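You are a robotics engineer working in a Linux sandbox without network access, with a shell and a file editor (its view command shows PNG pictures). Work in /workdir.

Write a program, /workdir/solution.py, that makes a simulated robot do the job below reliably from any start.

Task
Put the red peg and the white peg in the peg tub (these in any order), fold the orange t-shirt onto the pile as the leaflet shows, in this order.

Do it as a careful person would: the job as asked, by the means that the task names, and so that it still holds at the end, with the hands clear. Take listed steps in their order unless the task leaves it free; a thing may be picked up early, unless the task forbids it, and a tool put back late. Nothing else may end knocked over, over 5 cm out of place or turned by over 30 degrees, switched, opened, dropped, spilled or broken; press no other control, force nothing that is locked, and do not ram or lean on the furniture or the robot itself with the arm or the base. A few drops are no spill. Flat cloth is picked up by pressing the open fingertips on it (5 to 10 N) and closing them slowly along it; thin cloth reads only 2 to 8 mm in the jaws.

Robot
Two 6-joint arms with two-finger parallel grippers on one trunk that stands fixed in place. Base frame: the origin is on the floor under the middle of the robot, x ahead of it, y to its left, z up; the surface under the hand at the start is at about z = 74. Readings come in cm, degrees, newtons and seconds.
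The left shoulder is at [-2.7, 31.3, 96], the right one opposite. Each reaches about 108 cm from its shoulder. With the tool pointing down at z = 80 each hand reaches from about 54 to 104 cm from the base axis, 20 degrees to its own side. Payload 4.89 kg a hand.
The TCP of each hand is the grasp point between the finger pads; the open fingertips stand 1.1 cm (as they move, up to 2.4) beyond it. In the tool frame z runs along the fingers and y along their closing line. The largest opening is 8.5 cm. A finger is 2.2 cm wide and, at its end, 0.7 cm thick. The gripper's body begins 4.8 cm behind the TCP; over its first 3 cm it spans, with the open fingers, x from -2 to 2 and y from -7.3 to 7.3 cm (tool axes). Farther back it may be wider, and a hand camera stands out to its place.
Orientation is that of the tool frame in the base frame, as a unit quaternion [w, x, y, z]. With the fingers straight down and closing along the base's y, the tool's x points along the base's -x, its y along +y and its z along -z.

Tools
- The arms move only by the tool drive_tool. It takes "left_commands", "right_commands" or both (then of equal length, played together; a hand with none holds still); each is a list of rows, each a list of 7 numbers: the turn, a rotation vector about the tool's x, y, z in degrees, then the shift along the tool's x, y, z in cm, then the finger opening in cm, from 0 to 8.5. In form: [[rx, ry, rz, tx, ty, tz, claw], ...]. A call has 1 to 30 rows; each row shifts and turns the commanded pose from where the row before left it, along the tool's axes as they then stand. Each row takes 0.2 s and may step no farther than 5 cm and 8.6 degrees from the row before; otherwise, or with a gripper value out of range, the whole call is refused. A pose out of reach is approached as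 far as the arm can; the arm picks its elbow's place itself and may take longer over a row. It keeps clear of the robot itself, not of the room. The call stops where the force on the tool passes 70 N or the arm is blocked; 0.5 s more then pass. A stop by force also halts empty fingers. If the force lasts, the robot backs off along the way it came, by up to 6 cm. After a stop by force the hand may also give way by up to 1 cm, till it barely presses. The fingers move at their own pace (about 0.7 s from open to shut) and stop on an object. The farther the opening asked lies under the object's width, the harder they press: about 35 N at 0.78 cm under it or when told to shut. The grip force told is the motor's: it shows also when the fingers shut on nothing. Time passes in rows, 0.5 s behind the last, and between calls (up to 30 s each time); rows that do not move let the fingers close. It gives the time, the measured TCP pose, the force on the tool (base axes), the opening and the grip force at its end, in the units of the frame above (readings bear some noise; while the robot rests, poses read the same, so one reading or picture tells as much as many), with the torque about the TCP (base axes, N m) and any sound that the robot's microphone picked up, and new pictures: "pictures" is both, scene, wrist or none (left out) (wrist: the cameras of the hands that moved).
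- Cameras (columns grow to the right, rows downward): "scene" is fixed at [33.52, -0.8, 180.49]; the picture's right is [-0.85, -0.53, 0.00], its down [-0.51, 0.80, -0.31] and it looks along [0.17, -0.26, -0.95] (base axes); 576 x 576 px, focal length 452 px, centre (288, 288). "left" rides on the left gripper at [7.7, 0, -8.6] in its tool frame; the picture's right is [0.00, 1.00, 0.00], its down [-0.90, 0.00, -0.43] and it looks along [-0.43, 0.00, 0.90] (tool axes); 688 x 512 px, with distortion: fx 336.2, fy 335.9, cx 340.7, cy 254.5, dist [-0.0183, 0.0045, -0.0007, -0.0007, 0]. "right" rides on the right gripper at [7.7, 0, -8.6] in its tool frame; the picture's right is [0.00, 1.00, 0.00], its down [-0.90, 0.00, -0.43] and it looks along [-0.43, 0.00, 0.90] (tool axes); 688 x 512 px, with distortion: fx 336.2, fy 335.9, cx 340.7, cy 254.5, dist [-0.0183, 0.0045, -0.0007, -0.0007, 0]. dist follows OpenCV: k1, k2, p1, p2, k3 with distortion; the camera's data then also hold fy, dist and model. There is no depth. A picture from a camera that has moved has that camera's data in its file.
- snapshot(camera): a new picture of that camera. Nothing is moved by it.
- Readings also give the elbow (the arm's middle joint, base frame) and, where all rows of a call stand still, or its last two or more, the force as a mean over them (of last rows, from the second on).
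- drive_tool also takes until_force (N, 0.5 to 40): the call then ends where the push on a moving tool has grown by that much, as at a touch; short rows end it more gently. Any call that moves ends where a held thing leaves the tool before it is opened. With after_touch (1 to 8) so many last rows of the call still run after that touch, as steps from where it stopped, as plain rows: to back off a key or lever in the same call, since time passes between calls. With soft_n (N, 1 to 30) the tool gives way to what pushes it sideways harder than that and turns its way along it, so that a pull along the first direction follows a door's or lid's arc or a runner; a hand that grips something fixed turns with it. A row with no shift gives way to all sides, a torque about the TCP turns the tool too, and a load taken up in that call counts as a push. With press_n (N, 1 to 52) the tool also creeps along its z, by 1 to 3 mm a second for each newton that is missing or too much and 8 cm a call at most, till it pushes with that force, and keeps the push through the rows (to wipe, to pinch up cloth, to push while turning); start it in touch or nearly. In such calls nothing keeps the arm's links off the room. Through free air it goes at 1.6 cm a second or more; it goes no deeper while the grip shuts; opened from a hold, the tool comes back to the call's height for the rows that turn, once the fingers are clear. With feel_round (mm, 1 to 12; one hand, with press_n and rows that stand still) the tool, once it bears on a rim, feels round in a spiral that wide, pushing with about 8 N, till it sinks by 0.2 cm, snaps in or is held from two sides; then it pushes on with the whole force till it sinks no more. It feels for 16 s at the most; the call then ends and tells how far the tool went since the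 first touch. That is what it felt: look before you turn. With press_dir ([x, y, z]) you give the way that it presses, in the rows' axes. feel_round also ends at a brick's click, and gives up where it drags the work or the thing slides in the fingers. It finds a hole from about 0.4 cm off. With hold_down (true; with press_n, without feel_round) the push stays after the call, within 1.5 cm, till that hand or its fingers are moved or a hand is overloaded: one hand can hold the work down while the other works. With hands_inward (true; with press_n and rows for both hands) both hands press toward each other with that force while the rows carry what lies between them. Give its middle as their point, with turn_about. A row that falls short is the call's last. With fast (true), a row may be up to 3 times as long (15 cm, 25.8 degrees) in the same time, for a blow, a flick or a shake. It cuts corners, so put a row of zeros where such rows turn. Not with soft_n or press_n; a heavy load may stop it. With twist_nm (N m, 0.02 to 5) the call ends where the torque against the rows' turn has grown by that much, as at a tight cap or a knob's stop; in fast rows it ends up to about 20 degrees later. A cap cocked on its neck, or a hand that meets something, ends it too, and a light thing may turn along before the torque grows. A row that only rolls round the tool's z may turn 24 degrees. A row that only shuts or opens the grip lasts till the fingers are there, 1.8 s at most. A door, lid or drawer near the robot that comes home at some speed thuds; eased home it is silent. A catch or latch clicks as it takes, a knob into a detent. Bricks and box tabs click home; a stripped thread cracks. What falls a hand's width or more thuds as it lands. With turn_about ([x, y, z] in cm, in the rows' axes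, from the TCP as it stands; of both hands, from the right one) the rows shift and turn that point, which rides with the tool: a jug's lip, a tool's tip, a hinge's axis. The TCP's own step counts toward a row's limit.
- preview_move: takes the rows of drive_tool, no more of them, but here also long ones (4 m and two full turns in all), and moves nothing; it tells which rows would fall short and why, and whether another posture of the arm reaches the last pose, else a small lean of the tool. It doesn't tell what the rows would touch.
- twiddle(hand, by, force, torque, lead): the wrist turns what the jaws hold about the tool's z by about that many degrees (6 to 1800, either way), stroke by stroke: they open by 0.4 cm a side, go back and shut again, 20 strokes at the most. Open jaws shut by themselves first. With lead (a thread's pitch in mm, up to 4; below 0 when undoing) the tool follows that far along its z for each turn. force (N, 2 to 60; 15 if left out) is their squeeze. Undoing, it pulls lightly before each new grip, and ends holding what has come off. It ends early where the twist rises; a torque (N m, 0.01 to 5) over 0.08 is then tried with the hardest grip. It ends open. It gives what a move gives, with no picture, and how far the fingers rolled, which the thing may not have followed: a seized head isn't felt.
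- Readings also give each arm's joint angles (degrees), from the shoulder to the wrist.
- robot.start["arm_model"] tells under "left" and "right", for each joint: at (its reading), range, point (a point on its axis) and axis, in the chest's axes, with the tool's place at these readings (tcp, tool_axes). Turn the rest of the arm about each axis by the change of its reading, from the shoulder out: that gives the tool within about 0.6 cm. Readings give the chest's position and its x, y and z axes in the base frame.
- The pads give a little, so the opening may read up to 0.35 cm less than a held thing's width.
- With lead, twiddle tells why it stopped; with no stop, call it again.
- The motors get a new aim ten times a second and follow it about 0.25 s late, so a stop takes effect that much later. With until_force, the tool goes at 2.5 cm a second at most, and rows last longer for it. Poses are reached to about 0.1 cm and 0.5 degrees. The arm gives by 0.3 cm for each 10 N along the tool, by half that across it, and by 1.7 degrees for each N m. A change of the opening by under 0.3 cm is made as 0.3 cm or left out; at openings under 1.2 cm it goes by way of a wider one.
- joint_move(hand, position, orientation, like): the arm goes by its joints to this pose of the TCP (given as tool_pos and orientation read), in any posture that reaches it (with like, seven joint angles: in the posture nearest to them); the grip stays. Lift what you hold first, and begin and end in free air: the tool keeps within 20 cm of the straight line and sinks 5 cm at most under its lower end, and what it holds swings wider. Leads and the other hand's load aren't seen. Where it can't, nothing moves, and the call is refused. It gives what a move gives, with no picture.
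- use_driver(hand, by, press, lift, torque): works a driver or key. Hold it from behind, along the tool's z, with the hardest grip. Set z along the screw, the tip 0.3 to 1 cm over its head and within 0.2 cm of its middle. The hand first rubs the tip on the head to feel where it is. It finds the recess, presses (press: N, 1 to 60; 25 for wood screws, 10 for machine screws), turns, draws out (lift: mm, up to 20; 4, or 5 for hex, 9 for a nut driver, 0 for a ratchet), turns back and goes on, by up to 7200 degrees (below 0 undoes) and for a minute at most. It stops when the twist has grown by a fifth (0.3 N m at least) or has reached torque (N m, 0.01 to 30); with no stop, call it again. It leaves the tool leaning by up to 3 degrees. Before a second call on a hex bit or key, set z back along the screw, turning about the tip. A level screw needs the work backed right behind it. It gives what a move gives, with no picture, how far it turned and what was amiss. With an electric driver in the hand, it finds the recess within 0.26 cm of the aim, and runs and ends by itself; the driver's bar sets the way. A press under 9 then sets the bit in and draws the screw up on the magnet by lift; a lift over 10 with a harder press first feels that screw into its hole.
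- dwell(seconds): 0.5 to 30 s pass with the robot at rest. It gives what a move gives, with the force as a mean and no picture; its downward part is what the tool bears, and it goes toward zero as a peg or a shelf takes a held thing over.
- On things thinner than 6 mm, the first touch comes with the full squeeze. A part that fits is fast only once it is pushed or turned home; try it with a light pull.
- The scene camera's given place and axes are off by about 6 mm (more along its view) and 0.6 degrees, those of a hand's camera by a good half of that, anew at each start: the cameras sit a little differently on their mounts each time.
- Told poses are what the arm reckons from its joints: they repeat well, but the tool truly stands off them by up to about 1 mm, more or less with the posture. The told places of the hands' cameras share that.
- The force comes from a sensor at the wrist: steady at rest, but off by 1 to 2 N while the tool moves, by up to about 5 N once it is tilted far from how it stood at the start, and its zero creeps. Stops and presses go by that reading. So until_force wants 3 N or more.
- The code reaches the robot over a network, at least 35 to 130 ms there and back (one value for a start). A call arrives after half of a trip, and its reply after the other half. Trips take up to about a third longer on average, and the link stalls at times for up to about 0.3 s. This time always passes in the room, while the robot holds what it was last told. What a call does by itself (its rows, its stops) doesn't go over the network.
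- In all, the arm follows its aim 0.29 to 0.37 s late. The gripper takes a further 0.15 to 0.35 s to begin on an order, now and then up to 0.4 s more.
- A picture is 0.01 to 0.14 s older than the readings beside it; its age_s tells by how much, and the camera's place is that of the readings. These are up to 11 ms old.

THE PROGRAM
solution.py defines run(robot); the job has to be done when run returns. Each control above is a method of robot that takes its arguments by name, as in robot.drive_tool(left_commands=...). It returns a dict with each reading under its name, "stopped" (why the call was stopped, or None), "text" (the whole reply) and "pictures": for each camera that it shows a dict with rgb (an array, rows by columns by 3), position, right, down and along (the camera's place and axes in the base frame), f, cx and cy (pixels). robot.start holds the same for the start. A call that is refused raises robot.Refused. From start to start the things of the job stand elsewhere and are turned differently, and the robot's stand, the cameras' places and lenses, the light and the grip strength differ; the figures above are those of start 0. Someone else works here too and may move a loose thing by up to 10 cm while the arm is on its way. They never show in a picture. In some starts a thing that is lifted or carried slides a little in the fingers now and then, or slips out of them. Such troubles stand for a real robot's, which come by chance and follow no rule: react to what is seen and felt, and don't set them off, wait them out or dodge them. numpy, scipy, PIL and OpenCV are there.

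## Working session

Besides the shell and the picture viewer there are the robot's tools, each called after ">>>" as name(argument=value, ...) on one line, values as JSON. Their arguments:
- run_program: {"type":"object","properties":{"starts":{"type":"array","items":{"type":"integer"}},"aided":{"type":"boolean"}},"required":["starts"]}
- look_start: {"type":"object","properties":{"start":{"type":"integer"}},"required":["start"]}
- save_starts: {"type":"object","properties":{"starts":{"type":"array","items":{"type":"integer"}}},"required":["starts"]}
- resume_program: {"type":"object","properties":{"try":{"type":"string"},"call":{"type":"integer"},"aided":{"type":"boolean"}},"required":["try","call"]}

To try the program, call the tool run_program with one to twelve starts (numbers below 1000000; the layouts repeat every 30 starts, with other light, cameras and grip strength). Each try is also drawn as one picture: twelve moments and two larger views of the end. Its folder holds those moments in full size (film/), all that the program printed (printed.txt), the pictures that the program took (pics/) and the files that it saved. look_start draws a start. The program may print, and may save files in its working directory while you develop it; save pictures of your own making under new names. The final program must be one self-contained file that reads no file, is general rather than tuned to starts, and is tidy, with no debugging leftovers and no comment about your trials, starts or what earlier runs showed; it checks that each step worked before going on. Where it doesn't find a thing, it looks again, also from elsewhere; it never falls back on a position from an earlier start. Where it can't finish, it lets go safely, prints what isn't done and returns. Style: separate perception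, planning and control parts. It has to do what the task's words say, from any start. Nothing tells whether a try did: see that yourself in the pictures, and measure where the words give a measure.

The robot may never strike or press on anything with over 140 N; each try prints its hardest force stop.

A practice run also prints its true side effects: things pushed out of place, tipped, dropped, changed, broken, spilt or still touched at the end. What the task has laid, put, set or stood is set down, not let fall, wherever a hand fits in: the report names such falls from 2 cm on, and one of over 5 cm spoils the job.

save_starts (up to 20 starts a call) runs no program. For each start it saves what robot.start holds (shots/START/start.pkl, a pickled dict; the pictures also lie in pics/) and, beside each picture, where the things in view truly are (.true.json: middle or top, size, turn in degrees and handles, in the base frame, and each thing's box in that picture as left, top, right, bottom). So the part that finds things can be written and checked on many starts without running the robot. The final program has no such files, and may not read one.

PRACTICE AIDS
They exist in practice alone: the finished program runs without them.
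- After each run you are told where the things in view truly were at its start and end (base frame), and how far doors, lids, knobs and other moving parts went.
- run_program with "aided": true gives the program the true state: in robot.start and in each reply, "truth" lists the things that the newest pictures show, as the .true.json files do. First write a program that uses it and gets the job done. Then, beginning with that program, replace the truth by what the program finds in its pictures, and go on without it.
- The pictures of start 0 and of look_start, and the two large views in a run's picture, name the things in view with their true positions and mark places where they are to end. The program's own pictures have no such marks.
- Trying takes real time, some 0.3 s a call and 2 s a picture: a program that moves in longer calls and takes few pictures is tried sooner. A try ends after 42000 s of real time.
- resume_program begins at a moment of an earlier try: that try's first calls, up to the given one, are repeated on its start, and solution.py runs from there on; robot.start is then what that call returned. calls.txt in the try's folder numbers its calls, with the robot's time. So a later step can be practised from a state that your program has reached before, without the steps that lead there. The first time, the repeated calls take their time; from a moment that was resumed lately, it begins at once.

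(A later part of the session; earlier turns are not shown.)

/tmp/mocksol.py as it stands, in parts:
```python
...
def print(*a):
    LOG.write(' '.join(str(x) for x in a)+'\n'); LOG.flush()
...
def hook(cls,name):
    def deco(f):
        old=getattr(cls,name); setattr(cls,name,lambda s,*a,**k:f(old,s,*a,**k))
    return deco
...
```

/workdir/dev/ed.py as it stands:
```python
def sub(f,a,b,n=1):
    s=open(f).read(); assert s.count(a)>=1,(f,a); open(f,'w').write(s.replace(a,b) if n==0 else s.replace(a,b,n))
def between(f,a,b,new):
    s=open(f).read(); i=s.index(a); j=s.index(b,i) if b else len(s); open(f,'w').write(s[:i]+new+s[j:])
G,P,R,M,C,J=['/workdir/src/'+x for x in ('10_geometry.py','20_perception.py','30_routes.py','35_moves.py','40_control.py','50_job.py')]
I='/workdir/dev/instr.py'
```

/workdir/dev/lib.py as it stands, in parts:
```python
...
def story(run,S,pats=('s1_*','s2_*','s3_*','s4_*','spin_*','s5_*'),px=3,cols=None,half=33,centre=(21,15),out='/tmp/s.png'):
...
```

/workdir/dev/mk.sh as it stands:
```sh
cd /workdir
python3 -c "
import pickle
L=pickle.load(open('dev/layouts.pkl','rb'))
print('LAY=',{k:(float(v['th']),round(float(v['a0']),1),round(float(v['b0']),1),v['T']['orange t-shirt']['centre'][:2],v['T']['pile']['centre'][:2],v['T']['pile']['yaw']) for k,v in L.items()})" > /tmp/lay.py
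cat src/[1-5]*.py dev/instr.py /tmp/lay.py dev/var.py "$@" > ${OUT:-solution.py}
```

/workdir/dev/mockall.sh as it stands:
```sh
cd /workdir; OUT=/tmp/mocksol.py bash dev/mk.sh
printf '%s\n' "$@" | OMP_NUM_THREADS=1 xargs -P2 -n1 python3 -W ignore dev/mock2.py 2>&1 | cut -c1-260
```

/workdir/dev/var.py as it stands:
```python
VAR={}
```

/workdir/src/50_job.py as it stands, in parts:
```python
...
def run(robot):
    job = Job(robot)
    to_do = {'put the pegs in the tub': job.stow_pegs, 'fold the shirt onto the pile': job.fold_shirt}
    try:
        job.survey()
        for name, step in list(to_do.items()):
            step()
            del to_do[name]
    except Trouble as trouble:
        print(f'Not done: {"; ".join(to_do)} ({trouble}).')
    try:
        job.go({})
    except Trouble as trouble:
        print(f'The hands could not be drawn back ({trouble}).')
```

```bash
cd /workdir; cat > /tmp/e18d.py <<'EOF'
from ed import *
sub(J,'''            del to_do[name]
    except Trouble as trouble:''','''            del to_do[name]
    except Exception as trouble:''')
open(I,'a').write('''
def _tb(old,s):
    try: return old(s)
    except Trouble: raise
    except Exception: print(traceback.format_exc()); raise
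for _n in ('survey','stow_pegs','fold_shirt'): hook(Job,_n)(_tb)
''')
EOF
dev/py /tmp/e18d.py; timeout 570 bash dev/mockall.sh 7 2 18 23 25 29
```

```text
7 t 223 cpu 54 peg:0.1 peg:0.2 s1:13.4 s2:76.5/5 s2:NONE s3:5.9 s3:76.3/9 s4:6.2 s5:42.1(11.0s) s5:42.1(11.4s) 
     NECK [2.2, 24.8] -0.4 turn -0.2 
     NECK [2.2, 11.2] -0.7 turn -0.2 
     STRIP nan 
     STRIP nan
  layout 2 turning the shirt over t 213.6 gap [-2.2  1.   4. ] [(np.float64(58.5), -71), (np.float64(65.9), -132)]
2 t 236 cpu 170 peg:0.2 peg:0.2 s1:38.4/8 s2:203.6/5 s2:NONE s3:34.8/9 s3:124.0/96 s3:2.1 s4:8.4 s5:124.5/15(31.0s) s5:139.9/30(12.3s) s5:NONE(8.3s) s5:223.3/30 s5:NONE s5:NONE s5:51.8 s5:NONE(10.7s) s5:NONE(13.6s) s5:167.0/30 s5:NONE s5:NONE s5:124.5/15(32.2s
     NECK [2.0, 25.4] -0.4 turn -0.3 
     NECK [1.9, 11.7] -0.8 turn -0.2 
     STRIP nan 
     STRIP nan
18 t 238 cpu 116 peg:0.1 peg:0.1 s1:52.5/4 s2:129.4/5 s2:NONE s3:13.3 s3:97.2/69 s3:1.9 s4:7.2 s5:59.3(15.2s) s5:NONE(9.7s) s5:142.2/30(21.1s) s5:180.9/30(17.5s) s5:229.1/50 s5:NONE s5:59.3(16.9s) 
     NECK [2.0, 25.9] -0.2 turn -0.2 
     NECK [2.0, 12.2] -0.3 turn -0.1 
     STRIP nan 
     STRIP nan
  layout 23 folding a side in t 138.8 gap [0.7 3.  4. ] [(np.float64(77.8), -37), (np.float64(77.4), 63)]
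23 t 231 cpu 44 peg:0.1 peg:1.7 s1:11.9 s2:56.0 s2:NONE s3:4.4 s3:51.4 s4:6.4 s5:36.2 s5:36.2 
     NECK [4.1, 28.4] -0.5 turn -0.3 
     NECK [4.0, 14.8] -1.1 turn -0.3 
     STRIP nan 
     STRIP nan
29 t 225 cpu 57 peg:0.1 peg:0.2 s1:8.1 s2:55.8 s2:NONE s3:4.4 s3:58.1 s4:6.3 s5:40.5(11.1s) s5:40.5(10.7s) 
     NECK [3.2, 25.5] -0.5 turn -0.5 
     NECK [3.2, 11.9] -1.0 turn -0.4 
     STRIP nan 
     STRIP nan
25 t 257 cpu 152 peg:0.1 peg:0.2 s1:79.1/60 s1:23.6/4 s2:132.5/5 s2:NONE s3:11.0 s3:116.7/96 s3:1.9 s4:7.0 s5:67.9(23.8s) s5:123.7/30(26.3s) s5:190.6/30(11.9s) s5:NONE(9.1s) s5:177.9(12.1s) s5:NONE(10.7s) s5:67.9(23.8s) 
     NECK [2.2, 26.3] -0.1 turn -0.2 
     NECK [2.1, 12.6] -0.3 turn -0.4 
     STRIP nan 
     STRIP nan
```

```bash
cd /workdir; rm -rf old/src_018; cp -r src old/src_018; bash dev/mk.sh; python3 -m py_compile solution.py && echo ok
```

```text
ok
```

>>> run_program(starts=[282,283,285,286,288,289,290,291,293,295,297,299], aided=true)

```text
start 282: the program ran to its end; ended at 389 s after 214 calls; force stops 0; side effects: none; picture: runs/018_start282/film.png
truly, at the start (base frame, cm): red peg middle [62.0, -11.5, 79.0], turned -74.0 degrees; peg tub top [91.4, -10.7, 74.4], turned -110.0 degrees; white peg middle [68.7, -14.1, 79.0], turned -94.0 degrees; orange t-shirt middle [64.0, 28.0, 77.2], its own corners (two of the hem, then the upper outer ends) [[71.8, 29.0, 74.1], [64.7, 27.7, 74.1], [58.4, 37.6, 74.1], [69.9, 20.7, 74.1]], the middle of its top edge [55.4, 29.8, 74.5], 21% lying open; folded blue t-shirt middle [65.1, -13.3, 77.1], turned -85.0 degrees; folded blue t-shirt middle [66.3, -12.5, 75.0], turned -88.0 degrees
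truly, at the end (base frame, cm): red peg middle [90.8, -9.7, 75.2], turned -111.0 degrees; peg tub top [91.4, -10.7, 74.4], turned -110.0 degrees; white peg middle [93.9, -11.2, 75.2], turned -110.0 degrees; orange t-shirt middle [64.6, -13.2, 79.6], its own corners (two of the hem, then the upper outer ends) [[73.2, -8.8, 78.9], [72.2, -15.3, 79.6], [67.0, -16.3, 79.4], [65.3, -6.6, 79.0]], the middle of its top edge [74.2, -13.4, 78.3], 25% lying open

start 283: the program ran to its end; ended at 573 s after 322 calls; force stops 0; side effects: none; picture: runs/018_start283/film.png
truly, at the start (base frame, cm): red peg middle [67.1, -34.6, 79.0], turned -75.0 degrees; peg tub top [94.5, -36.9, 74.4], turned -102.0 degrees; white peg middle [73.7, -37.2, 79.0], turned -95.0 degrees; orange t-shirt middle [70.4, 0.4, 77.2], its own corners (two of the hem, then the upper outer ends) [[78.3, -0.1, 74.1], [71.0, 0.0, 74.1], [66.6, 10.8, 74.1], [75.0, -7.9, 74.1]], the middle of its top edge [62.3, 3.6, 74.5], 21% lying open; folded blue t-shirt middle [70.2, -36.4, 77.1], turned -85.0 degrees; folded blue t-shirt middle [71.4, -35.7, 75.0], turned -88.0 degrees
truly, at the end (base frame, cm): red peg middle [93.1, -36.6, 75.2], turned -105.0 degrees; peg tub top [94.5, -36.9, 74.4], turned -102.0 degrees; white peg middle [96.3, -37.3, 75.2], turned -103.0 degrees; orange t-shirt middle [75.6, -36.8, 79.6], its own corners (two of the hem, then the upper outer ends) [[83.8, -28.1, 75.5], [83.7, -40.5, 78.3], [74.3, -32.3, 79.1], [78.1, -32.9, 79.1]], the middle of its top edge [84.6, -38.5, 79.0], 22% lying open

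start 285: the program ran to its end; ended at 384 s after 229 calls; force stops 0; side effects: none; picture: runs/018_start285/film.png
truly, at the start (base frame, cm): red peg middle [67.8, -13.2, 79.0], turned -70.0 degrees; peg tub top [96.6, -14.6, 74.4], turned -89.0 degrees; white peg middle [74.7, -15.3, 79.0], turned -90.0 degrees; orange t-shirt middle [73.7, 20.1, 77.2], its own corners (two of the hem, then the upper outer ends) [[81.6, 20.9, 74.1], [74.4, 19.8, 74.1], [68.4, 29.8, 74.1], [79.5, 12.7, 74.1]], the middle of its top edge [65.3, 22.1, 74.5], 21% lying open; folded blue t-shirt middle [71.0, -14.7, 77.1], turned -81.0 degrees; folded blue t-shirt middle [72.2, -13.6, 75.0], turned -83.0 degrees
truly, at the end (base frame, cm): red peg middle [95.1, -14.4, 75.2], turned -89.0 degrees; peg tub top [96.6, -14.6, 74.4], turned -89.0 degrees; white peg middle [98.5, -14.6, 75.2], turned -111.0 degrees; orange t-shirt middle [70.0, -14.7, 79.6], its own corners (two of the hem, then the upper outer ends) [[78.0, -10.4, 79.5], [79.8, -16.8, 78.6], [71.2, -10.1, 79.7], [68.6, -16.2, 80.2]], the middle of its top edge [79.7, -13.2, 78.3], 25% lying open
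truly, parts that move: white pizza box lid flap turns from 90 (shut) to 0 (open) degrees: 0 at the start, 0 to 0 on the way, 0 at the end

start 286: the program ran to its end; ended at 470 s after 245 calls; force stops 0; side effects: none; picture: runs/018_start286/film.png
truly, at the start (base frame, cm): red peg middle [38.0, -17.4, 79.0], turned -79.0 degrees; peg tub top [63.6, -15.8, 74.4], turned -96.0 degrees; white peg middle [44.4, -20.5, 79.0], turned -99.0 degrees; orange t-shirt middle [42.2, 24.6, 77.2], its own corners (two of the hem, then the upper outer ends) [[50.0, 23.2, 74.1], [42.8, 24.1, 74.1], [39.6, 35.3, 74.1], [45.8, 15.8, 74.1]], the middle of its top edge [34.5, 28.7, 74.5], 21% lying open; peg tub middle [63.6, -15.8, 76.5], turned -96.0 degrees; folded blue t-shirt middle [40.9, -19.4, 77.1], turned -89.0 degrees; folded blue t-shirt middle [41.9, -19.1, 75.0], turned -92.0 degrees
truly, at the end (base frame, cm): red peg middle [62.2, -15.9, 75.2], turned -94.0 degrees; peg tub top [63.7, -16.0, 74.4], turned -96.0 degrees; white peg middle [65.6, -15.8, 75.2], turned -97.0 degrees; orange t-shirt middle [40.6, -19.4, 79.5], its own corners (two of the hem, then the upper outer ends) [[50.1, -15.9, 79.0], [49.9, -22.8, 78.8], [43.0, -14.9, 79.1], [40.2, -17.7, 79.9]], the middle of its top edge [51.2, -21.8, 78.3], 26% lying open

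start 288: the program ran to its end; ended at 390 s after 209 calls; force stops 0; side effects: none; picture: runs/018_start288/film.png
truly, at the start (base frame, cm): red peg middle [67.1, -1.3, 79.0], turned -130.0 degrees; peg tub top [84.1, -19.7, 74.4], turned -136.0 degrees; white peg middle [68.7, -8.3, 79.0], turned -150.0 degrees; orange t-shirt middle [95.8, 18.1, 77.2], its own corners (two of the hem, then the upper outer ends) [[103.1, 14.9, 74.1], [96.3, 17.4, 74.1], [95.8, 29.1, 74.1], [97.3, 8.7, 74.1]], the middle of its top edge [89.3, 23.8, 74.5], 20% lying open; folded blue t-shirt middle [67.4, -4.8, 77.1], turned -141.0 degrees; folded blue t-shirt middle [67.9, -5.7, 75.0], turned -144.0 degrees; peg tub middle [84.1, -19.7, 76.5], turned -136.0 degrees
truly, at the end (base frame, cm): red peg middle [82.7, -18.6, 75.2], turned -136.0 degrees; peg tub top [84.1, -19.7, 74.4], turned -136.0 degrees; white peg middle [85.2, -20.9, 75.2], turned -136.0 degrees; orange t-shirt middle [67.5, -5.3, 79.5], its own corners (two of the hem, then the upper outer ends) [[74.0, -7.7, 79.8], [65.9, -16.1, 78.8], [68.9, -6.1, 78.8], [68.4, -3.4, 79.9]], the middle of its top edge [71.4, -11.8, 78.3], 27% lying open

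start 289: the program ran to its end; ended at 422 s after 225 calls; force stops 0; side effects: none; picture: runs/018_start289/film.png
truly, at the start (base frame, cm): red peg middle [38.2, -14.3, 79.0], turned -79.0 degrees; peg tub top [64.4, -14.5, 74.4], turned -86.0 degrees; white peg middle [44.7, -17.4, 79.0], turned -99.0 degrees; orange t-shirt middle [41.3, 14.8, 77.2], its own corners (two of the hem, then the upper outer ends) [[49.3, 14.5, 74.1], [42.0, 14.4, 74.1], [37.3, 25.0, 74.1], [46.1, 6.6, 74.1]], the middle of its top edge [33.2, 17.8, 74.5], 21% lying open; peg tub middle [64.4, -14.5, 76.5], turned -86.0 degrees; folded blue t-shirt middle [41.2, -16.3, 77.1], turned -90.0 degrees; folded blue t-shirt middle [42.2, -16.0, 75.0], turned -92.0 degrees
truly, at the end (base frame, cm): red peg middle [62.4, -13.0, 75.2], turned -86.0 degrees; peg tub top [64.4, -13.4, 74.4], turned -87.0 degrees; white peg middle [65.9, -12.4, 75.2], turned -86.0 degrees; orange t-shirt middle [40.8, -16.1, 79.1], its own corners (two of the hem, then the upper outer ends) [[50.2, -13.0, 79.0], [50.4, -20.4, 79.0], [44.0, -14.2, 78.7], [40.9, -17.8, 79.8]], the middle of its top edge [51.3, -16.1, 78.3], 28% lying open

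start 290: the program ran to its end; ended at 406 s after 214 calls; force stops 0; side effects: none; picture: runs/018_start290/film.png
truly, at the start (base frame, cm): red peg middle [37.6, -63.2, 79.0], turned -71.0 degrees; peg tub top [67.8, -68.1, 74.4], turned -65.0 degrees; white peg middle [44.4, -65.4, 79.0], turned -91.0 degrees; orange t-shirt middle [39.2, -33.9, 77.2], its own corners (two of the hem, then the upper outer ends) [[46.8, -36.0, 74.1], [39.7, -34.4, 74.1], [37.7, -23.0, 74.1], [41.9, -43.0, 74.1]], the middle of its top edge [32.0, -29.0, 74.5], 20% lying open; folded blue t-shirt middle [40.8, -64.8, 77.1], turned -82.0 degrees; folded blue t-shirt middle [41.9, -63.8, 75.0], turned -85.0 degrees
truly, at the end (base frame, cm): red peg middle [66.6, -69.0, 75.2], turned -62.0 degrees; peg tub top [67.8, -68.1, 74.4], turned -65.0 degrees; white peg middle [69.5, -67.1, 75.2], turned -65.0 degrees; orange t-shirt middle [39.3, -64.3, 79.7], its own corners (two of the hem, then the upper outer ends) [[49.4, -59.9, 80.4], [46.5, -65.1, 79.5], [42.3, -60.4, 79.8], [39.1, -61.8, 80.0]], the middle of its top edge [45.1, -61.9, 82.3], 24% lying open; folded blue t-shirt middle [41.0, -64.8, 77.1], turned -82.0 degrees; folded blue t-shirt middle [42.1, -63.7, 75.0], turned -84.0 degrees

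start 291: the program ran to its end; ended at 427 s after 249 calls; force stops 0; side effects: none; picture: runs/018_start291/film.png
truly, at the start (base frame, cm): red peg middle [67.6, -20.3, 79.0], turned -78.0 degrees; peg tub top [92.5, -15.1, 74.4], turned -88.0 degrees; white peg middle [74.1, -23.3, 79.0], turned -98.0 degrees; orange t-shirt middle [70.2, 14.7, 77.2], its own corners (two of the hem, then the upper outer ends) [[77.9, 16.6, 74.1], [70.9, 14.5, 74.1], [63.6, 23.5, 74.1], [77.0, 8.1, 74.1]], the middle of its top edge [61.5, 15.5, 74.5], 21% lying open; folded blue t-shirt middle [70.6, -22.3, 77.1], turned -89.0 degrees; folded blue t-shirt middle [71.6, -21.9, 75.0], turned -91.0 degrees; peg tub middle [92.5, -15.1, 76.5], turned -88.0 degrees
truly, at the end (base frame, cm): red peg middle [91.4, -11.0, 75.2], turned -92.0 degrees; peg tub top [92.3, -12.9, 74.4], turned -92.0 degrees; white peg middle [94.6, -11.1, 75.2], turned -92.0 degrees; orange t-shirt middle [70.3, -22.2, 79.4], its own corners (two of the hem, then the upper outer ends) [[77.4, -19.4, 77.3], [77.5, -23.0, 79.0], [72.0, -19.3, 79.0], [72.4, -19.2, 79.7]], the middle of its top edge [78.5, -21.3, 75.1], 24% lying open

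start 293: the program ran to its end; ended at 385 s after 201 calls; force stops 0; side effects: none; picture: runs/018_start293/film.png
truly, at the start (base frame, cm): red peg middle [51.5, -1.9, 79.0], turned -125.0 degrees; peg tub top [74.8, -17.9, 74.4], turned -122.0 degrees; white peg middle [53.7, -8.7, 79.0], turned -145.0 degrees; orange t-shirt middle [84.9, 28.8, 77.2], its own corners (two of the hem, then the upper outer ends) [[91.3, 24.1, 74.1], [85.2, 28.1, 74.1], [87.5, 39.6, 74.1], [84.2, 19.4, 74.1]], the middle of its top edge [80.0, 36.0, 74.5], 21% lying open; folded blue t-shirt middle [52.1, -5.4, 77.1], turned -136.0 degrees; peg tub middle [74.8, -17.9, 76.5], turned -122.0 degrees; folded blue t-shirt middle [53.0, -5.9, 75.0], turned -138.0 degrees
truly, at the end (base frame, cm): red peg middle [73.7, -17.1, 75.2], turned -120.0 degrees; peg tub top [74.8, -17.9, 74.4], turned -122.0 degrees; white peg middle [76.7, -18.5, 75.2], turned -119.0 degrees; orange t-shirt middle [51.1, -2.7, 79.6], its own corners (two of the hem, then the upper outer ends) [[57.8, -6.5, 79.2], [55.0, -13.5, 79.3], [55.5, -2.2, 79.3], [51.3, -2.2, 80.7]], the middle of its top edge [58.5, -10.6, 78.6], 26% lying open

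start 295: the program ran to its end; ended at 431 s after 239 calls; force stops 0; side effects: none; picture: runs/018_start295/film.png
truly, at the start (base frame, cm): red peg middle [66.6, -8.9, 79.0], turned -122.0 degrees; peg tub top [87.7, -26.3, 74.4], turned -163.0 degrees; white peg middle [69.2, -15.5, 79.0], turned -142.0 degrees; orange t-shirt middle [100.9, 19.8, 77.2], its own corners (two of the hem, then the upper outer ends) [[107.5, 15.3, 74.1], [101.3, 19.1, 74.1], [103.1, 30.6, 74.1], [100.6, 10.3, 74.1]], the middle of its top edge [95.7, 26.7, 74.5], 21% lying open; folded blue t-shirt middle [67.4, -12.3, 77.1], turned -133.0 degrees; folded blue t-shirt middle [68.5, -12.7, 75.0], turned -135.0 degrees; peg tub middle [87.7, -26.3, 76.5], turned -163.0 degrees
truly, at the end (base frame, cm): red peg middle [87.3, -24.5, 75.2], turned -165.0 degrees; peg tub top [87.7, -26.3, 74.4], turned -163.0 degrees; white peg middle [88.2, -27.9, 75.2], turned -164.0 degrees; orange t-shirt middle [66.8, -11.5, 79.5], its own corners (two of the hem, then the upper outer ends) [[74.7, -11.5, 79.5], [70.3, -19.8, 79.1], [71.2, -11.6, 79.7], [67.1, -11.0, 79.5]], the middle of its top edge [72.5, -18.9, 78.3], 29% lying open

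start 297: the program ran to its end; ended at 375 s after 219 calls; force stops 0; side effects: none; picture: runs/018_start297/film.png
truly, at the start (base frame, cm): red peg middle [63.4, -20.5, 79.0], turned -83.0 degrees; peg tub top [89.6, -21.3, 74.4], turned -83.0 degrees; white peg middle [69.6, -24.0, 79.0], turned -103.0 degrees; orange t-shirt middle [68.5, 11.1, 77.2], its own corners (two of the hem, then the upper outer ends) [[76.4, 10.3, 74.1], [69.1, 10.7, 74.1], [65.1, 21.6, 74.1], [72.7, 2.7, 74.1]], the middle of its top edge [60.5, 14.7, 74.5], 21% lying open; folded blue t-shirt middle [66.2, -22.7, 77.1], turned -93.0 degrees; folded blue t-shirt middle [67.2, -22.7, 75.0], turned -96.0 degrees; peg tub middle [89.6, -21.3, 76.5], turned -83.0 degrees
truly, at the end (base frame, cm): red peg middle [88.0, -21.7, 75.2], turned -83.0 degrees; peg tub top [89.6, -21.3, 74.4], turned -83.0 degrees; white peg middle [91.3, -21.1, 75.2], turned -86.0 degrees; orange t-shirt middle [71.6, 12.3, 74.6], its own corners (two of the hem, then the upper outer ends) [[61.7, -3.5, 74.2], [57.8, 26.2, 74.9], [78.9, 29.0, 74.2], [79.4, -4.3, 75.1]], the middle of its top edge [90.1, 12.5, 74.2], 77% lying open

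start 299: the program ran to its end; ended at 383 s after 209 calls; force stops 0; side effects: none; picture: runs/018_start299/film.png
truly, at the start (base frame, cm): red peg middle [54.6, -6.6, 79.0], turned -120.0 degrees; peg tub top [74.9, -28.0, 74.4], turned -128.0 degrees; white peg middle [57.4, -13.2, 79.0], turned -140.0 degrees; orange t-shirt middle [86.0, 20.7, 77.2], its own corners (two of the hem, then the upper outer ends) [[90.7, 14.3, 74.1], [86.1, 19.9, 74.1], [91.7, 30.2, 74.1], [82.5, 11.9, 74.1]], the middle of its top edge [83.4, 29.0, 74.5], 21% lying open; folded blue t-shirt middle [55.5, -10.1, 77.1], turned -131.0 degrees; folded blue t-shirt middle [56.8, -10.5, 75.0], turned -134.0 degrees; peg tub middle [74.9, -28.0, 76.5], turned -128.0 degrees
truly, at the end (base frame, cm): red peg middle [73.9, -26.9, 75.2], turned -129.0 degrees; peg tub top [74.9, -28.0, 74.4], turned -128.0 degrees; white peg middle [76.6, -29.2, 75.2], turned -129.0 degrees; orange t-shirt middle [54.6, -8.1, 79.7], its own corners (two of the hem, then the upper outer ends) [[63.4, -9.0, 79.0], [60.0, -16.5, 78.9], [60.3, -7.4, 79.4], [54.1, -9.5, 80.7]], the middle of its top edge [62.0, -16.2, 78.3], 27% lying open
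```

```bash
cd /workdir; for d in runs/018_*; do echo "== $d $(grep -h ^LAYOUT $d/log.txt | cut -c1-12)"; grep -hE '^(MEAS s[456]|AIM|Not done|Traceback|[a-z].*:)' $d/log.txt | cut -c1-230; done; cat /tmp/a2.py
```

```text
== runs/018_start282 LAYOUT 12 {}
MEAS s4 [3.5, 23.1] 0.0 len 43.6 
AIM [20.8, 23.1] 0.0 shift [1.5, -1.1]
MEAS s4 [-1.3, 21.0] 3.0 len 23.9 
MEAS s5 up False floor 0.0 at [10.6, 21.8] 2.4 off goal [1.7, -1.3] 2.4 len 23.9 tips [[22.7, 6.1], [22.4, -6.1]] 
MEAS s5 up True floor 0.0 at [14.0, 24.2] -88.7 off goal [-2.2, -0.0] 1.3 len 20.6 tips [[20.2, 6.0], [20.4, -6.2]] 
MEAS s5 up True floor 4.2 at [14.9, -8.8] 2.5 off goal [0.3, -0.2] -2.7 len 20.3 tips [[20.1, 6.1], [20.1, -6.1]] misfit 1.2 [] 
== runs/018_start283 LAYOUT 13 {}
MEAS s4 [2.5, 22.4] -2.8 len 41.3 
AIM [22.0, 21.4] -2.8 shift [-0.4, 0.2]
MEAS s4 [1.3, 20.9] 2.2 len 21.7 
MEAS s5 up False floor 0.0 at [12.0, 21.0] 0.0 off goal [1.2, -0.9] 2.8 len 21.6 tips [[21.5, 6.5], [21.4, -5.7]] 
MEAS s5 up True floor 0.0 at [16.9, 25.7] 103.2 off goal [-0.5, -0.8] -1.8 len 21.3 tips [[21.1, 6.9], [20.3, -5.3]] 
turning the shirt over: the fingers got more than the shirt
MEAS s5 up True floor 0.0 at [16.1, 27.6] 97.5 off goal [1.5, -0.5] -7.5 len 20.0 tips [[19.1, 6.1], [19.9, -6.1]] 
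MEAS s5 up True floor 4.2 at [16.5, -9.9] -6.4 off goal [2.7, 0.1] -10.4 len 19.5 tips [[19.0, 6.5], [19.4, -5.7]] misfit 2.6 ['its edges are off those of the pile', 'it is not square'] 
squaring the shirt: the fingers got more than the shirt
MEAS s6 up True floor 4.2 at [18.6, -10.5] -3.8 off goal [4.7, -0.6] -7.8 len 18.7 tips [[18.3, 5.6], [18.0, -6.6]] misfit 5.5 ['its edges are off those of the pile'] 
squaring the shirt: the fingers got more than the shirt
MEAS s6 up True floor 4.2 at [19.8, -10.7] 0.5 off goal [5.8, -0.9] -3.6 len 18.1 tips [[17.5, 5.4], [18.0, -6.8]] misfit 7.2 ['its size is not that of the pile', 'its edges are off those of the pile'] 
Not done: fold the shirt onto the pile (the shirt is folded, but its size is not that of the pile and its edges are off those of the pile).
== runs/018_start285 LAYOUT 15 {}
MEAS s4 [1.7, 25.7] -0.8 len 43.0 
AIM [17.9, 25.5] -0.8 shift [0.9, 0.2]
MEAS s4 [-3.2, 25.6] -1.1 len 22.1 
MEAS s5 up False floor 0.0 at [7.8, 25.4] -1.2 off goal [1.6, -0.2] -0.4 len 22.3 tips [[23.0, 6.3], [22.6, -5.9]] 
MEAS s5 up True floor 0.0 at [14.2, 21.7] -89.0 off goal [0.3, 0.2] 1.0 len 21.8 tips [[20.3, 5.9], [21.6, -6.3]] 
MEAS s5 up True floor 4.2 at [15.0, -9.6] 6.0 off goal [0.1, -0.0] -3.4 len 21.2 tips [[20.8, 6.1], [21.0, -6.1]] misfit 0.6 [] 
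== runs/018_start286 LAYOUT 16 {}
laying the shirt flat: the pinch was stopped: stopped in row 10 (right hand): the held thing left the tool; the commanded pose is now the measured one
MEAS s4 [2.6, 21.6] 2.3 len 43.8 
AIM [27.3, 22.6] 2.3 shift [1.0, 0.4]
MEAS s4 [5.1, 21.7] 3.3 len 23.6 
MEAS s5 up False floor 0.0 at [16.9, 22.3] 2.7 off goal [1.5, 0.1] 0.4 len 23.6 tips [[23.5, 6.7], [23.2, -5.5]] 
turning the shirt over: the fingers got more than the shirt
MEAS s5 up False floor 0.0 at [19.3, 22.4] 2.1 off goal [3.9, 0.1] -0.2 len 23.2 tips [[23.0, 6.8], [22.8, -5.4]] 
MEAS s5 up True floor 0.0 at [29.3, 16.5] 97.2 off goal [0.6, 0.6] -8.3 len 22.3 tips [[22.1, 5.7], [21.9, -6.5]] 
MEAS s5 up True floor 4.2 at [15.7, -12.0] -3.8 off goal [0.9, -0.4] -4.3 len 21.6 tips [[21.1, 5.6], [21.4, -6.6]] misfit 1.1 [] 
== runs/018_start288 LAYOUT 18 {}
MEAS s4 [0.2, 11.5] 0.3 len 42.0 
AIM [17.4, 11.6] 0.3 shift [2.8, -1.1]
MEAS s4 [-3.1, 10.9] -2.6 len 22.6 
MEAS s5 up False floor 0.0 at [8.2, 10.3] -2.0 off goal [2.3, -1.2] -2.4 len 22.5 tips [[23.4, 6.5], [23.3, -5.7]] 
MEAS s5 up True floor 4.2 at [16.3, -10.1] -11.3 off goal [1.0, 0.5] -5.9 len 23.4 tips [[20.4, 5.6], [23.2, -6.6]] misfit 2.3 ['its size is not that of the pile'] 
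MEAS s6 up True floor 4.2 at [16.1, -10.3] -5.3 off goal [0.8, 0.3] 0.0 len 21.0 tips [[20.8, 5.5], [20.6, -6.7]] misfit 2.0 ['its size is not that of the pile'] 
Not done: fold the shirt onto the pile (the shirt is folded, but its size is not that of the pile).
== runs/018_start289 LAYOUT 19 {}
stowing the pegs: the peg is not between the fingers
MEAS s4 [2.5, 24.5] -1.2 len 43.4 
AIM [27.1, 24.0] -1.2 shift [0.8, -0.8]
MEAS s4 [5.4, 23.6] -2.9 len 23.3 
MEAS s5 up False floor 0.0 at [17.0, 23.1] -2.8 off goal [1.7, -1.1] -1.6 len 23.6 tips [[23.4, 6.0], [23.2, -6.2]] 
MEAS s5 up True floor 4.2 at [18.4, -7.2] -23.0 off goal [3.4, 2.6] -23.4 len 20.9 tips [[20.4, 6.0], [20.6, -6.2]] misfit 5.3 ['its size is not that of the pile', 'its edges are off those of the pile', 'it is not square'] 
MEAS s6 up True floor 4.2 at [15.6, -9.5] -4.5 off goal [0.6, 0.3] -4.9 len 21.5 tips [[21.1, 6.1], [21.3, -6.1]] misfit 1.0 [] 
== runs/018_start290 LAYOUT 20 {}
MEAS s4 [2.6, 30.8] 1.4 len 43.8 
AIM [27.3, 31.4] 1.4 shift [0.5, 2.0]
MEAS s4 [5.0, 33.8] -1.2 len 23.5 
MEAS s5 up False floor 0.0 at [16.8, 33.5] -1.0 off goal [1.4, 2.4] -2.4 len 23.6 tips [[23.4, 5.8], [23.1, -6.4]] 
MEAS s5 up False floor 0.0 at [30.2, 40.2] -92.6 off goal [-0.2, 0.2] -2.6 len 22.9 tips [[22.7, 5.8], [21.7, -6.4]] 
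MEAS s5 up True floor 4.2 at [14.1, -10.7] 5.0 off goal [-0.6, 0.3] -2.0 len 20.8 tips [[20.6, 6.3], [19.6, -5.9]] misfit 1.6 [] 
== runs/018_start291 LAYOUT 21 {}
MEAS s4 [2.6, 27.1] -1.3 len 43.3 
AIM [18.1, 26.7] -1.3 shift [1.6, -0.1]
MEAS s4 [-3.8, 27.0] -1.6 len 23.3 
MEAS s5 up False floor 0.0 at [7.8, 26.7] -1.8 off goal [1.5, -0.3] -0.5 len 23.3 tips [[23.0, 5.7], [22.9, -6.5]] 
MEAS s5 up True floor 0.0 at [14.0, 19.3] -80.8 off goal [0.7, -0.0] 9.2 len 21.1 tips [[20.7, 6.7], [20.9, -5.5]] 
turning the shirt over: the fingers got more than the shirt
MEAS s5 up True floor 0.0 at [13.8, 16.9] -77.1 off goal [3.1, -0.2] 12.9 len 21.2 tips [[21.1, 6.9], [20.3, -5.3]] 
MEAS s5 up True floor 4.2 at [17.1, -11.0] -6.0 off goal [2.7, 0.0] -7.5 len 20.6 tips [[20.3, 6.9], [19.9, -5.3]] misfit 3.3 ['its edges are off those of the pile'] 
MEAS s6 up True floor 4.2 at [14.2, -11.4] 0.2 off goal [-0.2, -0.3] -1.3 len 18.8 tips [[18.3, 6.1], [18.7, -6.1]] misfit 2.2 ['its size is not that of the pile'] 
Not done: fold the shirt onto the pile (the shirt is folded, but its size is not that of the pile).
== runs/018_start293 LAYOUT 23 {}
MEAS s4 [1.6, 13.6] 1.6 len 43.2 
AIM [25.7, 14.3] 1.6 shift [0.4, 0.3]
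MEAS s4 [5.1, 15.7] -6.3 len 22.8 
MEAS s5 up False floor 0.0 at [16.4, 14.4] -6.3 off goal [2.5, 0.4] -7.8 len 22.9 tips [[22.8, 6.5], [22.5, -5.7]] 
MEAS s5 up True floor 4.2 at [12.9, -9.9] 1.3 off goal [-1.0, 0.7] 1.7 len 22.1 tips [[20.0, 5.7], [22.0, -6.5]] misfit 1.1 [] 
== runs/018_start295 LAYOUT 25 {}
MEAS s4 [-1.1, 11.2] 3.2 len 43.3 
AIM [18.1, 12.2] 3.2 shift [1.6, 0.6]
MEAS s4 [-3.7, 10.8] 4.0 len 23.0 
MEAS s5 up False floor 0.0 at [7.7, 11.6] 3.9 off goal [1.4, -0.1] 0.7 len 23.3 tips [[23.4, 6.5], [23.4, -5.7]] 
MEAS s5 up True floor 4.2 at [15.6, -9.4] 1.7 off goal [0.3, 1.4] -1.0 len 23.3 tips [[21.2, 5.5], [23.1, -6.7]] misfit 2.4 [] 
MEAS s6 up True floor 4.2 at [15.2, -10.8] 1.9 off goal [-0.2, 0.1] -0.8 len 22.0 tips [[21.8, 5.6], [21.8, -6.6]] misfit 0.9 [] 
== runs/018_start297 LAYOUT 27 {}
Not done: fold the shirt onto the pile (laying the shirt flat did not work).
== runs/018_start299 LAYOUT 29 {}
MEAS s4 [0.4, 9.4] 2.1 len 43.1 
AIM [23.1, 10.2] 2.1 shift [1.1, -1.1]
MEAS s4 [0.8, 8.0] 3.3 len 23.4 
MEAS s5 up False floor 0.0 at [12.5, 8.6] 2.9 off goal [1.1, -1.2] 0.8 len 23.5 tips [[23.4, 6.7], [22.6, -5.5]] 
MEAS s5 up True floor 4.2 at [14.5, -9.8] 6.3 off goal [-0.7, 0.4] 2.9 len 22.0 tips [[20.3, 5.7], [21.8, -6.5]] misfit 1.0 [] 
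from lib import *
ims=[]
for s in starts(17):
    fs=[f for f in pk(17,s,'s[56]_*') if load(f)['spots'][f.split('_')[-1][:-4]][2]>25]
    if not fs: continue
    f=fs[-1]; T=load(f)['truth']; sh=T.get('orange t-shirt'); P=T.get('pile') or T.get('pile0')
    c=sh['centre'][:2]
    im=top(f,centre=c,half=17,h=5.5 if sh['centre'][2]>3 else 1,px=13)
    ims.append(label(im,name(f)+f" top {sh['top_z']}"))
sheet(ims,4)
```

```bash
cd /workdir; sed -i 's/starts(17)/starts(18)/; s/pk(17,/pk(18,/' /tmp/a2.py; dev/py /tmp/a2.py; cat dev/lib.py
```

```text
import sys,pickle,glob,os,numpy as np,cv2
sys.path.insert(0,'/workdir/dev')
src=''.join(open(f).read() for f in sorted(glob.glob('/workdir/src/[1-3]*.py')))
V={}
exec(compile(src,'src','exec'))
def load(f): return pickle.load(open(f,'rb'))
def pk(run,start,pat): return sorted(glob.glob(f'/workdir/runs/{run:03d}_start{start}/p???_{pat}.pkl'))
def top(f,centre=None,half=30,h=.4,px=8,truth=True):
    "ortho picture, a up, b left"
    p=load(f); T=p.get('truth',{}).get('orange t-shirt')
    if centre is None: centre=(23,25)
    global PIXEL; old=PIXEL; PIXEL=1/px
    v=TopView(dict(p,on_hand=False),centre,half,h); PIXEL=old
    im=np.uint8(np.clip(v.rgb*v.seen[...,None],0,1)*255).copy()
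    P=lambda q:(int((centre[1]+half-q[1])*px),int((centre[0]+half-q[0])*px))
    for k in range(-100,150,10):
        x,y=P((k,k)); cv2.line(im,(x,0),(x,5),(255,255,255)); cv2.line(im,(0,y),(5,y),(255,255,255))
        cv2.putText(im,str(k),(6,y+4),0,.3,(255,255,255)); cv2.putText(im,str(k),(x-6,14),0,.3,(255,255,255))
    if T and truth:
        for c,col in zip(T['own_corners']+[T['neck']],[(255,0,255),(0,0,255),(0,160,0),(0,255,255),(255,255,255)]): cv2.circle(im,P(c),2,col,-1)
    return im
def label(im,t):
    im=im.copy(); cv2.putText(im,t,(3,im.shape[0]-5),0,.45,(0,0,0),3); cv2.putText(im,t,(3,im.shape[0]-5),0,.45,(255,255,0),1); return im
def sheet(ims,cols,out='/tmp/s.png',size=None):
    if size: ims=[cv2.resize(i,size,interpolation=cv2.INTER_AREA) for i in ims]
    H,W=max(i.shape[0] for i in ims),max(i.shape[1] for i in ims); rows=-(-len(ims)//cols); S=np.zeros((rows*H,cols*W,3),np.uint8)
    for k,i in enumerate(ims): S[k//cols*H:k//cols*H+i.shape[0],k%cols*W:k%cols*W+i.shape[1]]=i
    cv2.imwrite(out,S[...,::-1])
def name(f): return f.split('_start')[1].split('/')[0]+' '+os.path.basename(f)[1:-4]
def starts(run): return sorted(int(d.split('start')[1]) for d in glob.glob(f'/workdir/runs/{run:03d}_start*'))
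def stage(run,pat,cols=4,S=None,**k): sheet([label(top(f,**k),name(f)) for s in S or starts(run) for f in pk(run,s,pat)],cols)
def raw(files,cols=4,size=(430,320),crop=None):
    ims=[]
    for f in files:
        im=load(f)['rgb']
        if crop: im=im[crop[1]:crop[3],crop[0]:crop[2]]
        ims.append(label(cv2.resize(im,size,interpolation=cv2.INTER_AREA),name(f)))
    sheet(ims,cols)
def story(run,S,pats=('s1_*','s2_*','s3_*','s4_*','spin_*','s5_*'),px=3,cols=None,half=33,centre=(21,15),out='/tmp/s.png'):
    "one row per start: every overview picture in which the shirt has changed"
    rows=[]
    for s in S:
        fs=sorted(f for p in pats for f in pk(run,s,p)); row=[]; last=None
        for f in fs:
            p=load(f); T=p['truth'].get('orange t-shirt')
            if T is None: continue
            key=np.round(np.array(T['own_corners']),0)
            if last is not None and np.abs(key-last).max()<1.5: row.pop()
            last=key; row.append(label(top(f,centre=centre,half=half,px=px,h=.5 if T['centre'][2]<3 else 5),name(f).replace('_left','').replace('_right','')))
        rows.append(row)
    n=cols or max(map(len,rows)); ims=[]
    for r in rows: ims+=r+[np.zeros_like(rows[0][0])]*(-len(r)%n)
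    sheet(ims,n,out)
```

View /tmp/s.png

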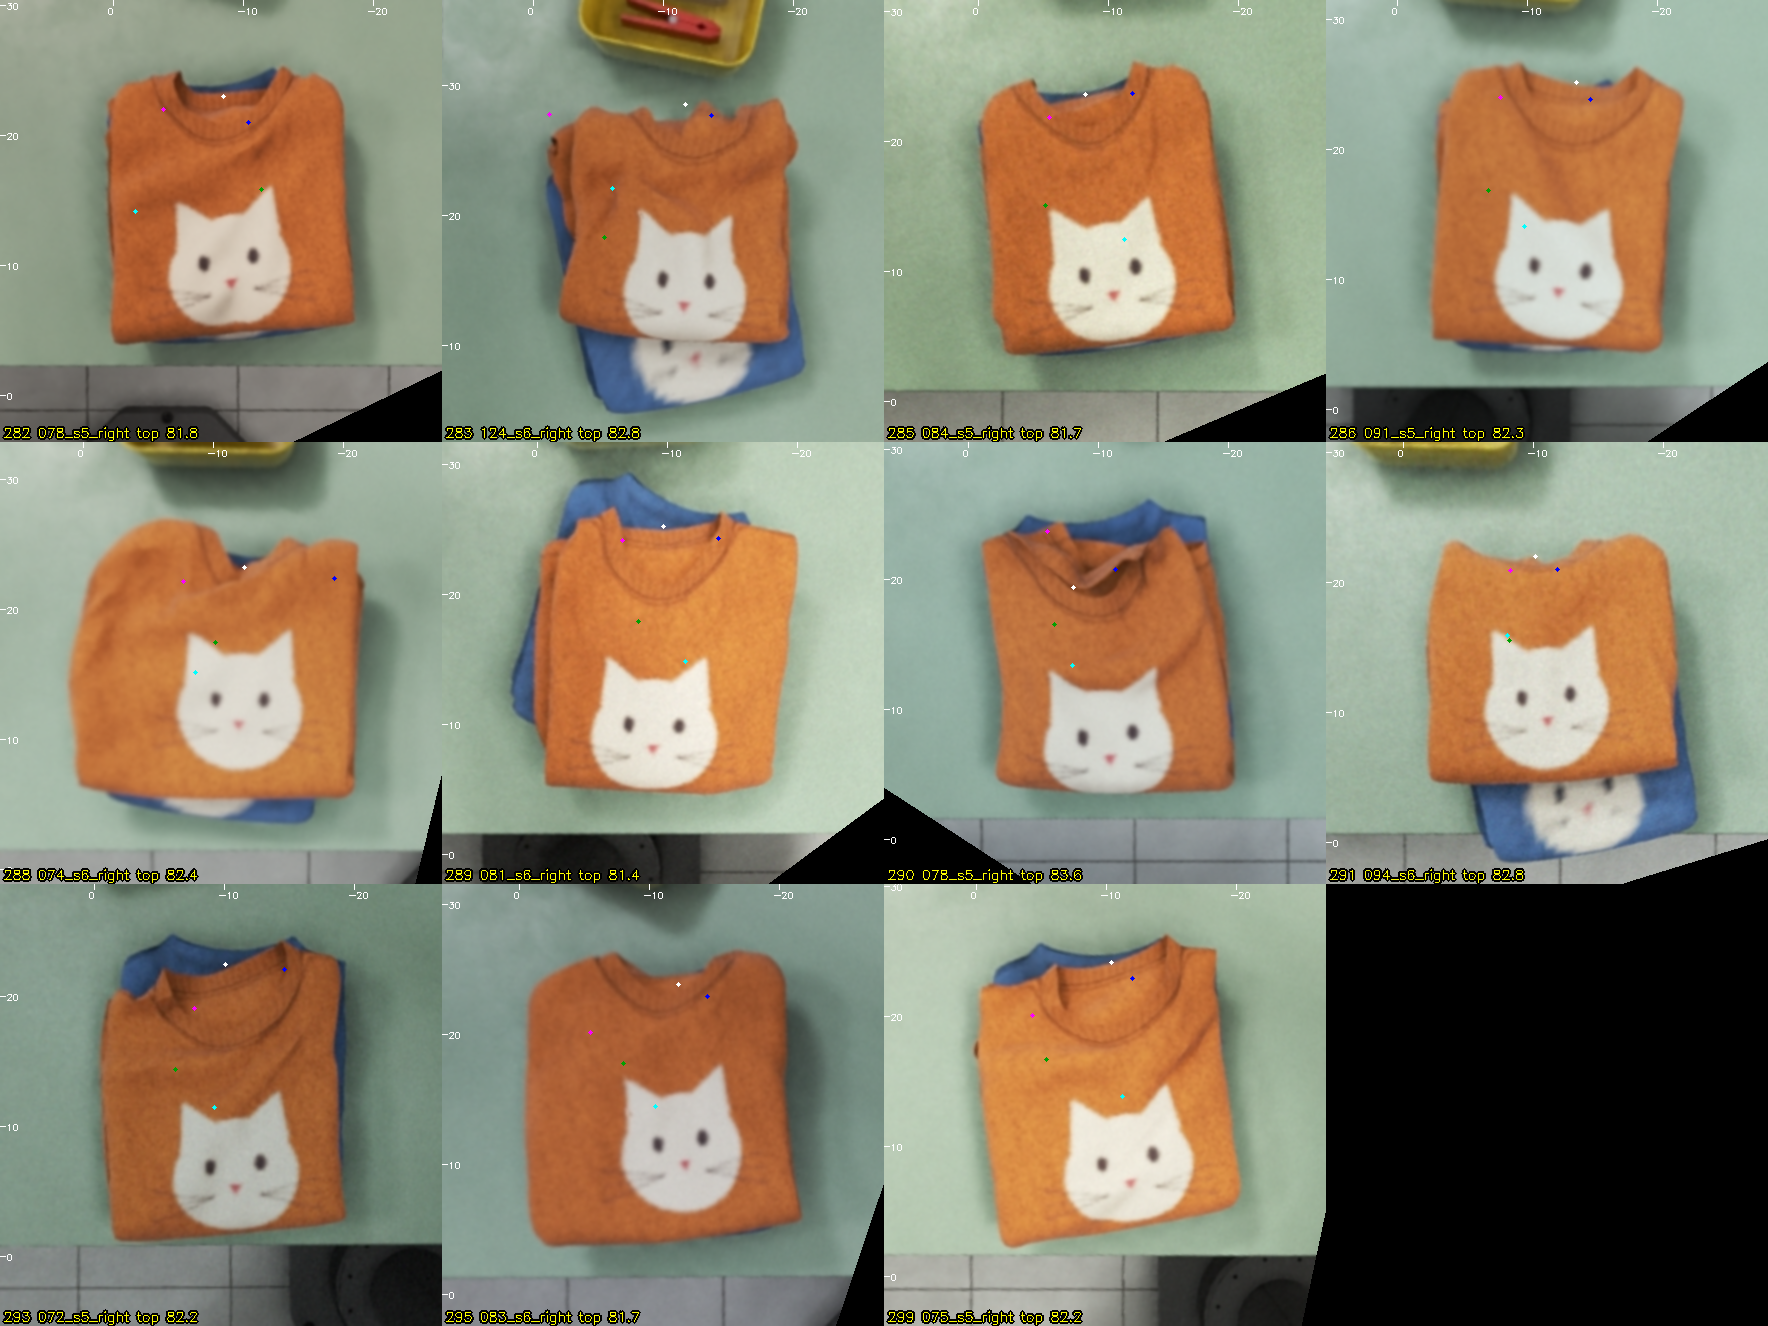

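```bash
cd /workdir; cat > /tmp/b1.py <<'EOF'
from lib import *
story(18,[297],pats=('s1_*','s2_*'),px=6,cols=4,half=33,centre=(22,25))
EOF
dev/py /tmp/b1.py; grep -nE "plan|^[a-zA-Z]|STOP" runs/018_start297/log.txt | cut -c1-220 | sed -n 1,60p
```

```text
7:PILE [15.2, -11.5] -3.4 [23.0, 19.0] true [15.3, -11.4, 3.1] -3.0
8:LAYOUT 27 {} frame 0.0 arms [[-44.9, 53.3], [-44.9, -30.7]]
15:PEG white [18.8, -12.9] 258.0 4.2 true [18.7, -12.7, 5.0] -103.0
16:PEG red [12.4, -9.3] 278.0 4.2 true [12.5, -9.2, 5.0] -83.0
17:   plan peg 2.5 cost 0.3 pen 0.0 {'r': [18.8, -12.9, 348.0]} to [40.1, -10.1, 0.0] 0.2s
31:PEG red [12.4, -9.3] 278.0 4.2 true [12.5, -9.2, 5.0] -83.0
32:   plan peg 2.5 cost 0.5 pen 0.0 {'r': [12.4, -9.3, 368.0]} to [37.1, -10.4, 0.0] 0.1s
46:PILE [15.1, -11.6] -3.8 [23.0, 19.0] true [15.3, -11.4, 3.1] -3.0
53:   plan s1 2.5 cost 0.6 pen 0 {'l': [14.2, 31.7, 201.7], 'r': [22.3, 14.3, 201.7]} to [18.0, 23.5, 0.0] 1.5s
78:   plan s2 2.5 cost 14.3 pen 0 {'l': [11.7, 35.9, 178.1], 'r': [10.8, 9.5, 178.1]} to [24.6, 23.5, 0.0] 2.6s
106:   plan s2 2.5 cost 14.3 pen 0 {'l': [7.0, 36.5, 180.4], 'r': [7.2, 9.2, 180.4]} to [24.6, 23.5, 0.0] 2.2s
134:   plan s2 2.5 cost 14.3 pen 0 {'l': [6.7, 37.1, 179.3], 'r': [6.4, 10.1, 179.3]} to [24.6, 23.5, 0.0] 2.0s
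173:   plan s2 2.5 cost 14.3 pen 0 {'l': [4.9, 36.5, 181.9], 'r': [5.8, 9.4, 181.9]} to [24.6, 23.5, 0.0] 4.1s
212:   plan s2 2.5 cost 14.3 pen 0 {'l': [6.1, 37.1, 179.6], 'r': [6.0, 9.8, 179.6]} to [24.6, 23.5, 0.0] 1.8s
240:   plan s2 2.5 cost 14.3 pen 0 {'l': [6.4, 37.3, 180.9], 'r': [6.8, 9.8, 180.9]} to [24.6, 23.5, 0.0] 1.9s
268:Not done: fold the shirt onto the pile (laying the shirt flat did not work).
270:END
```

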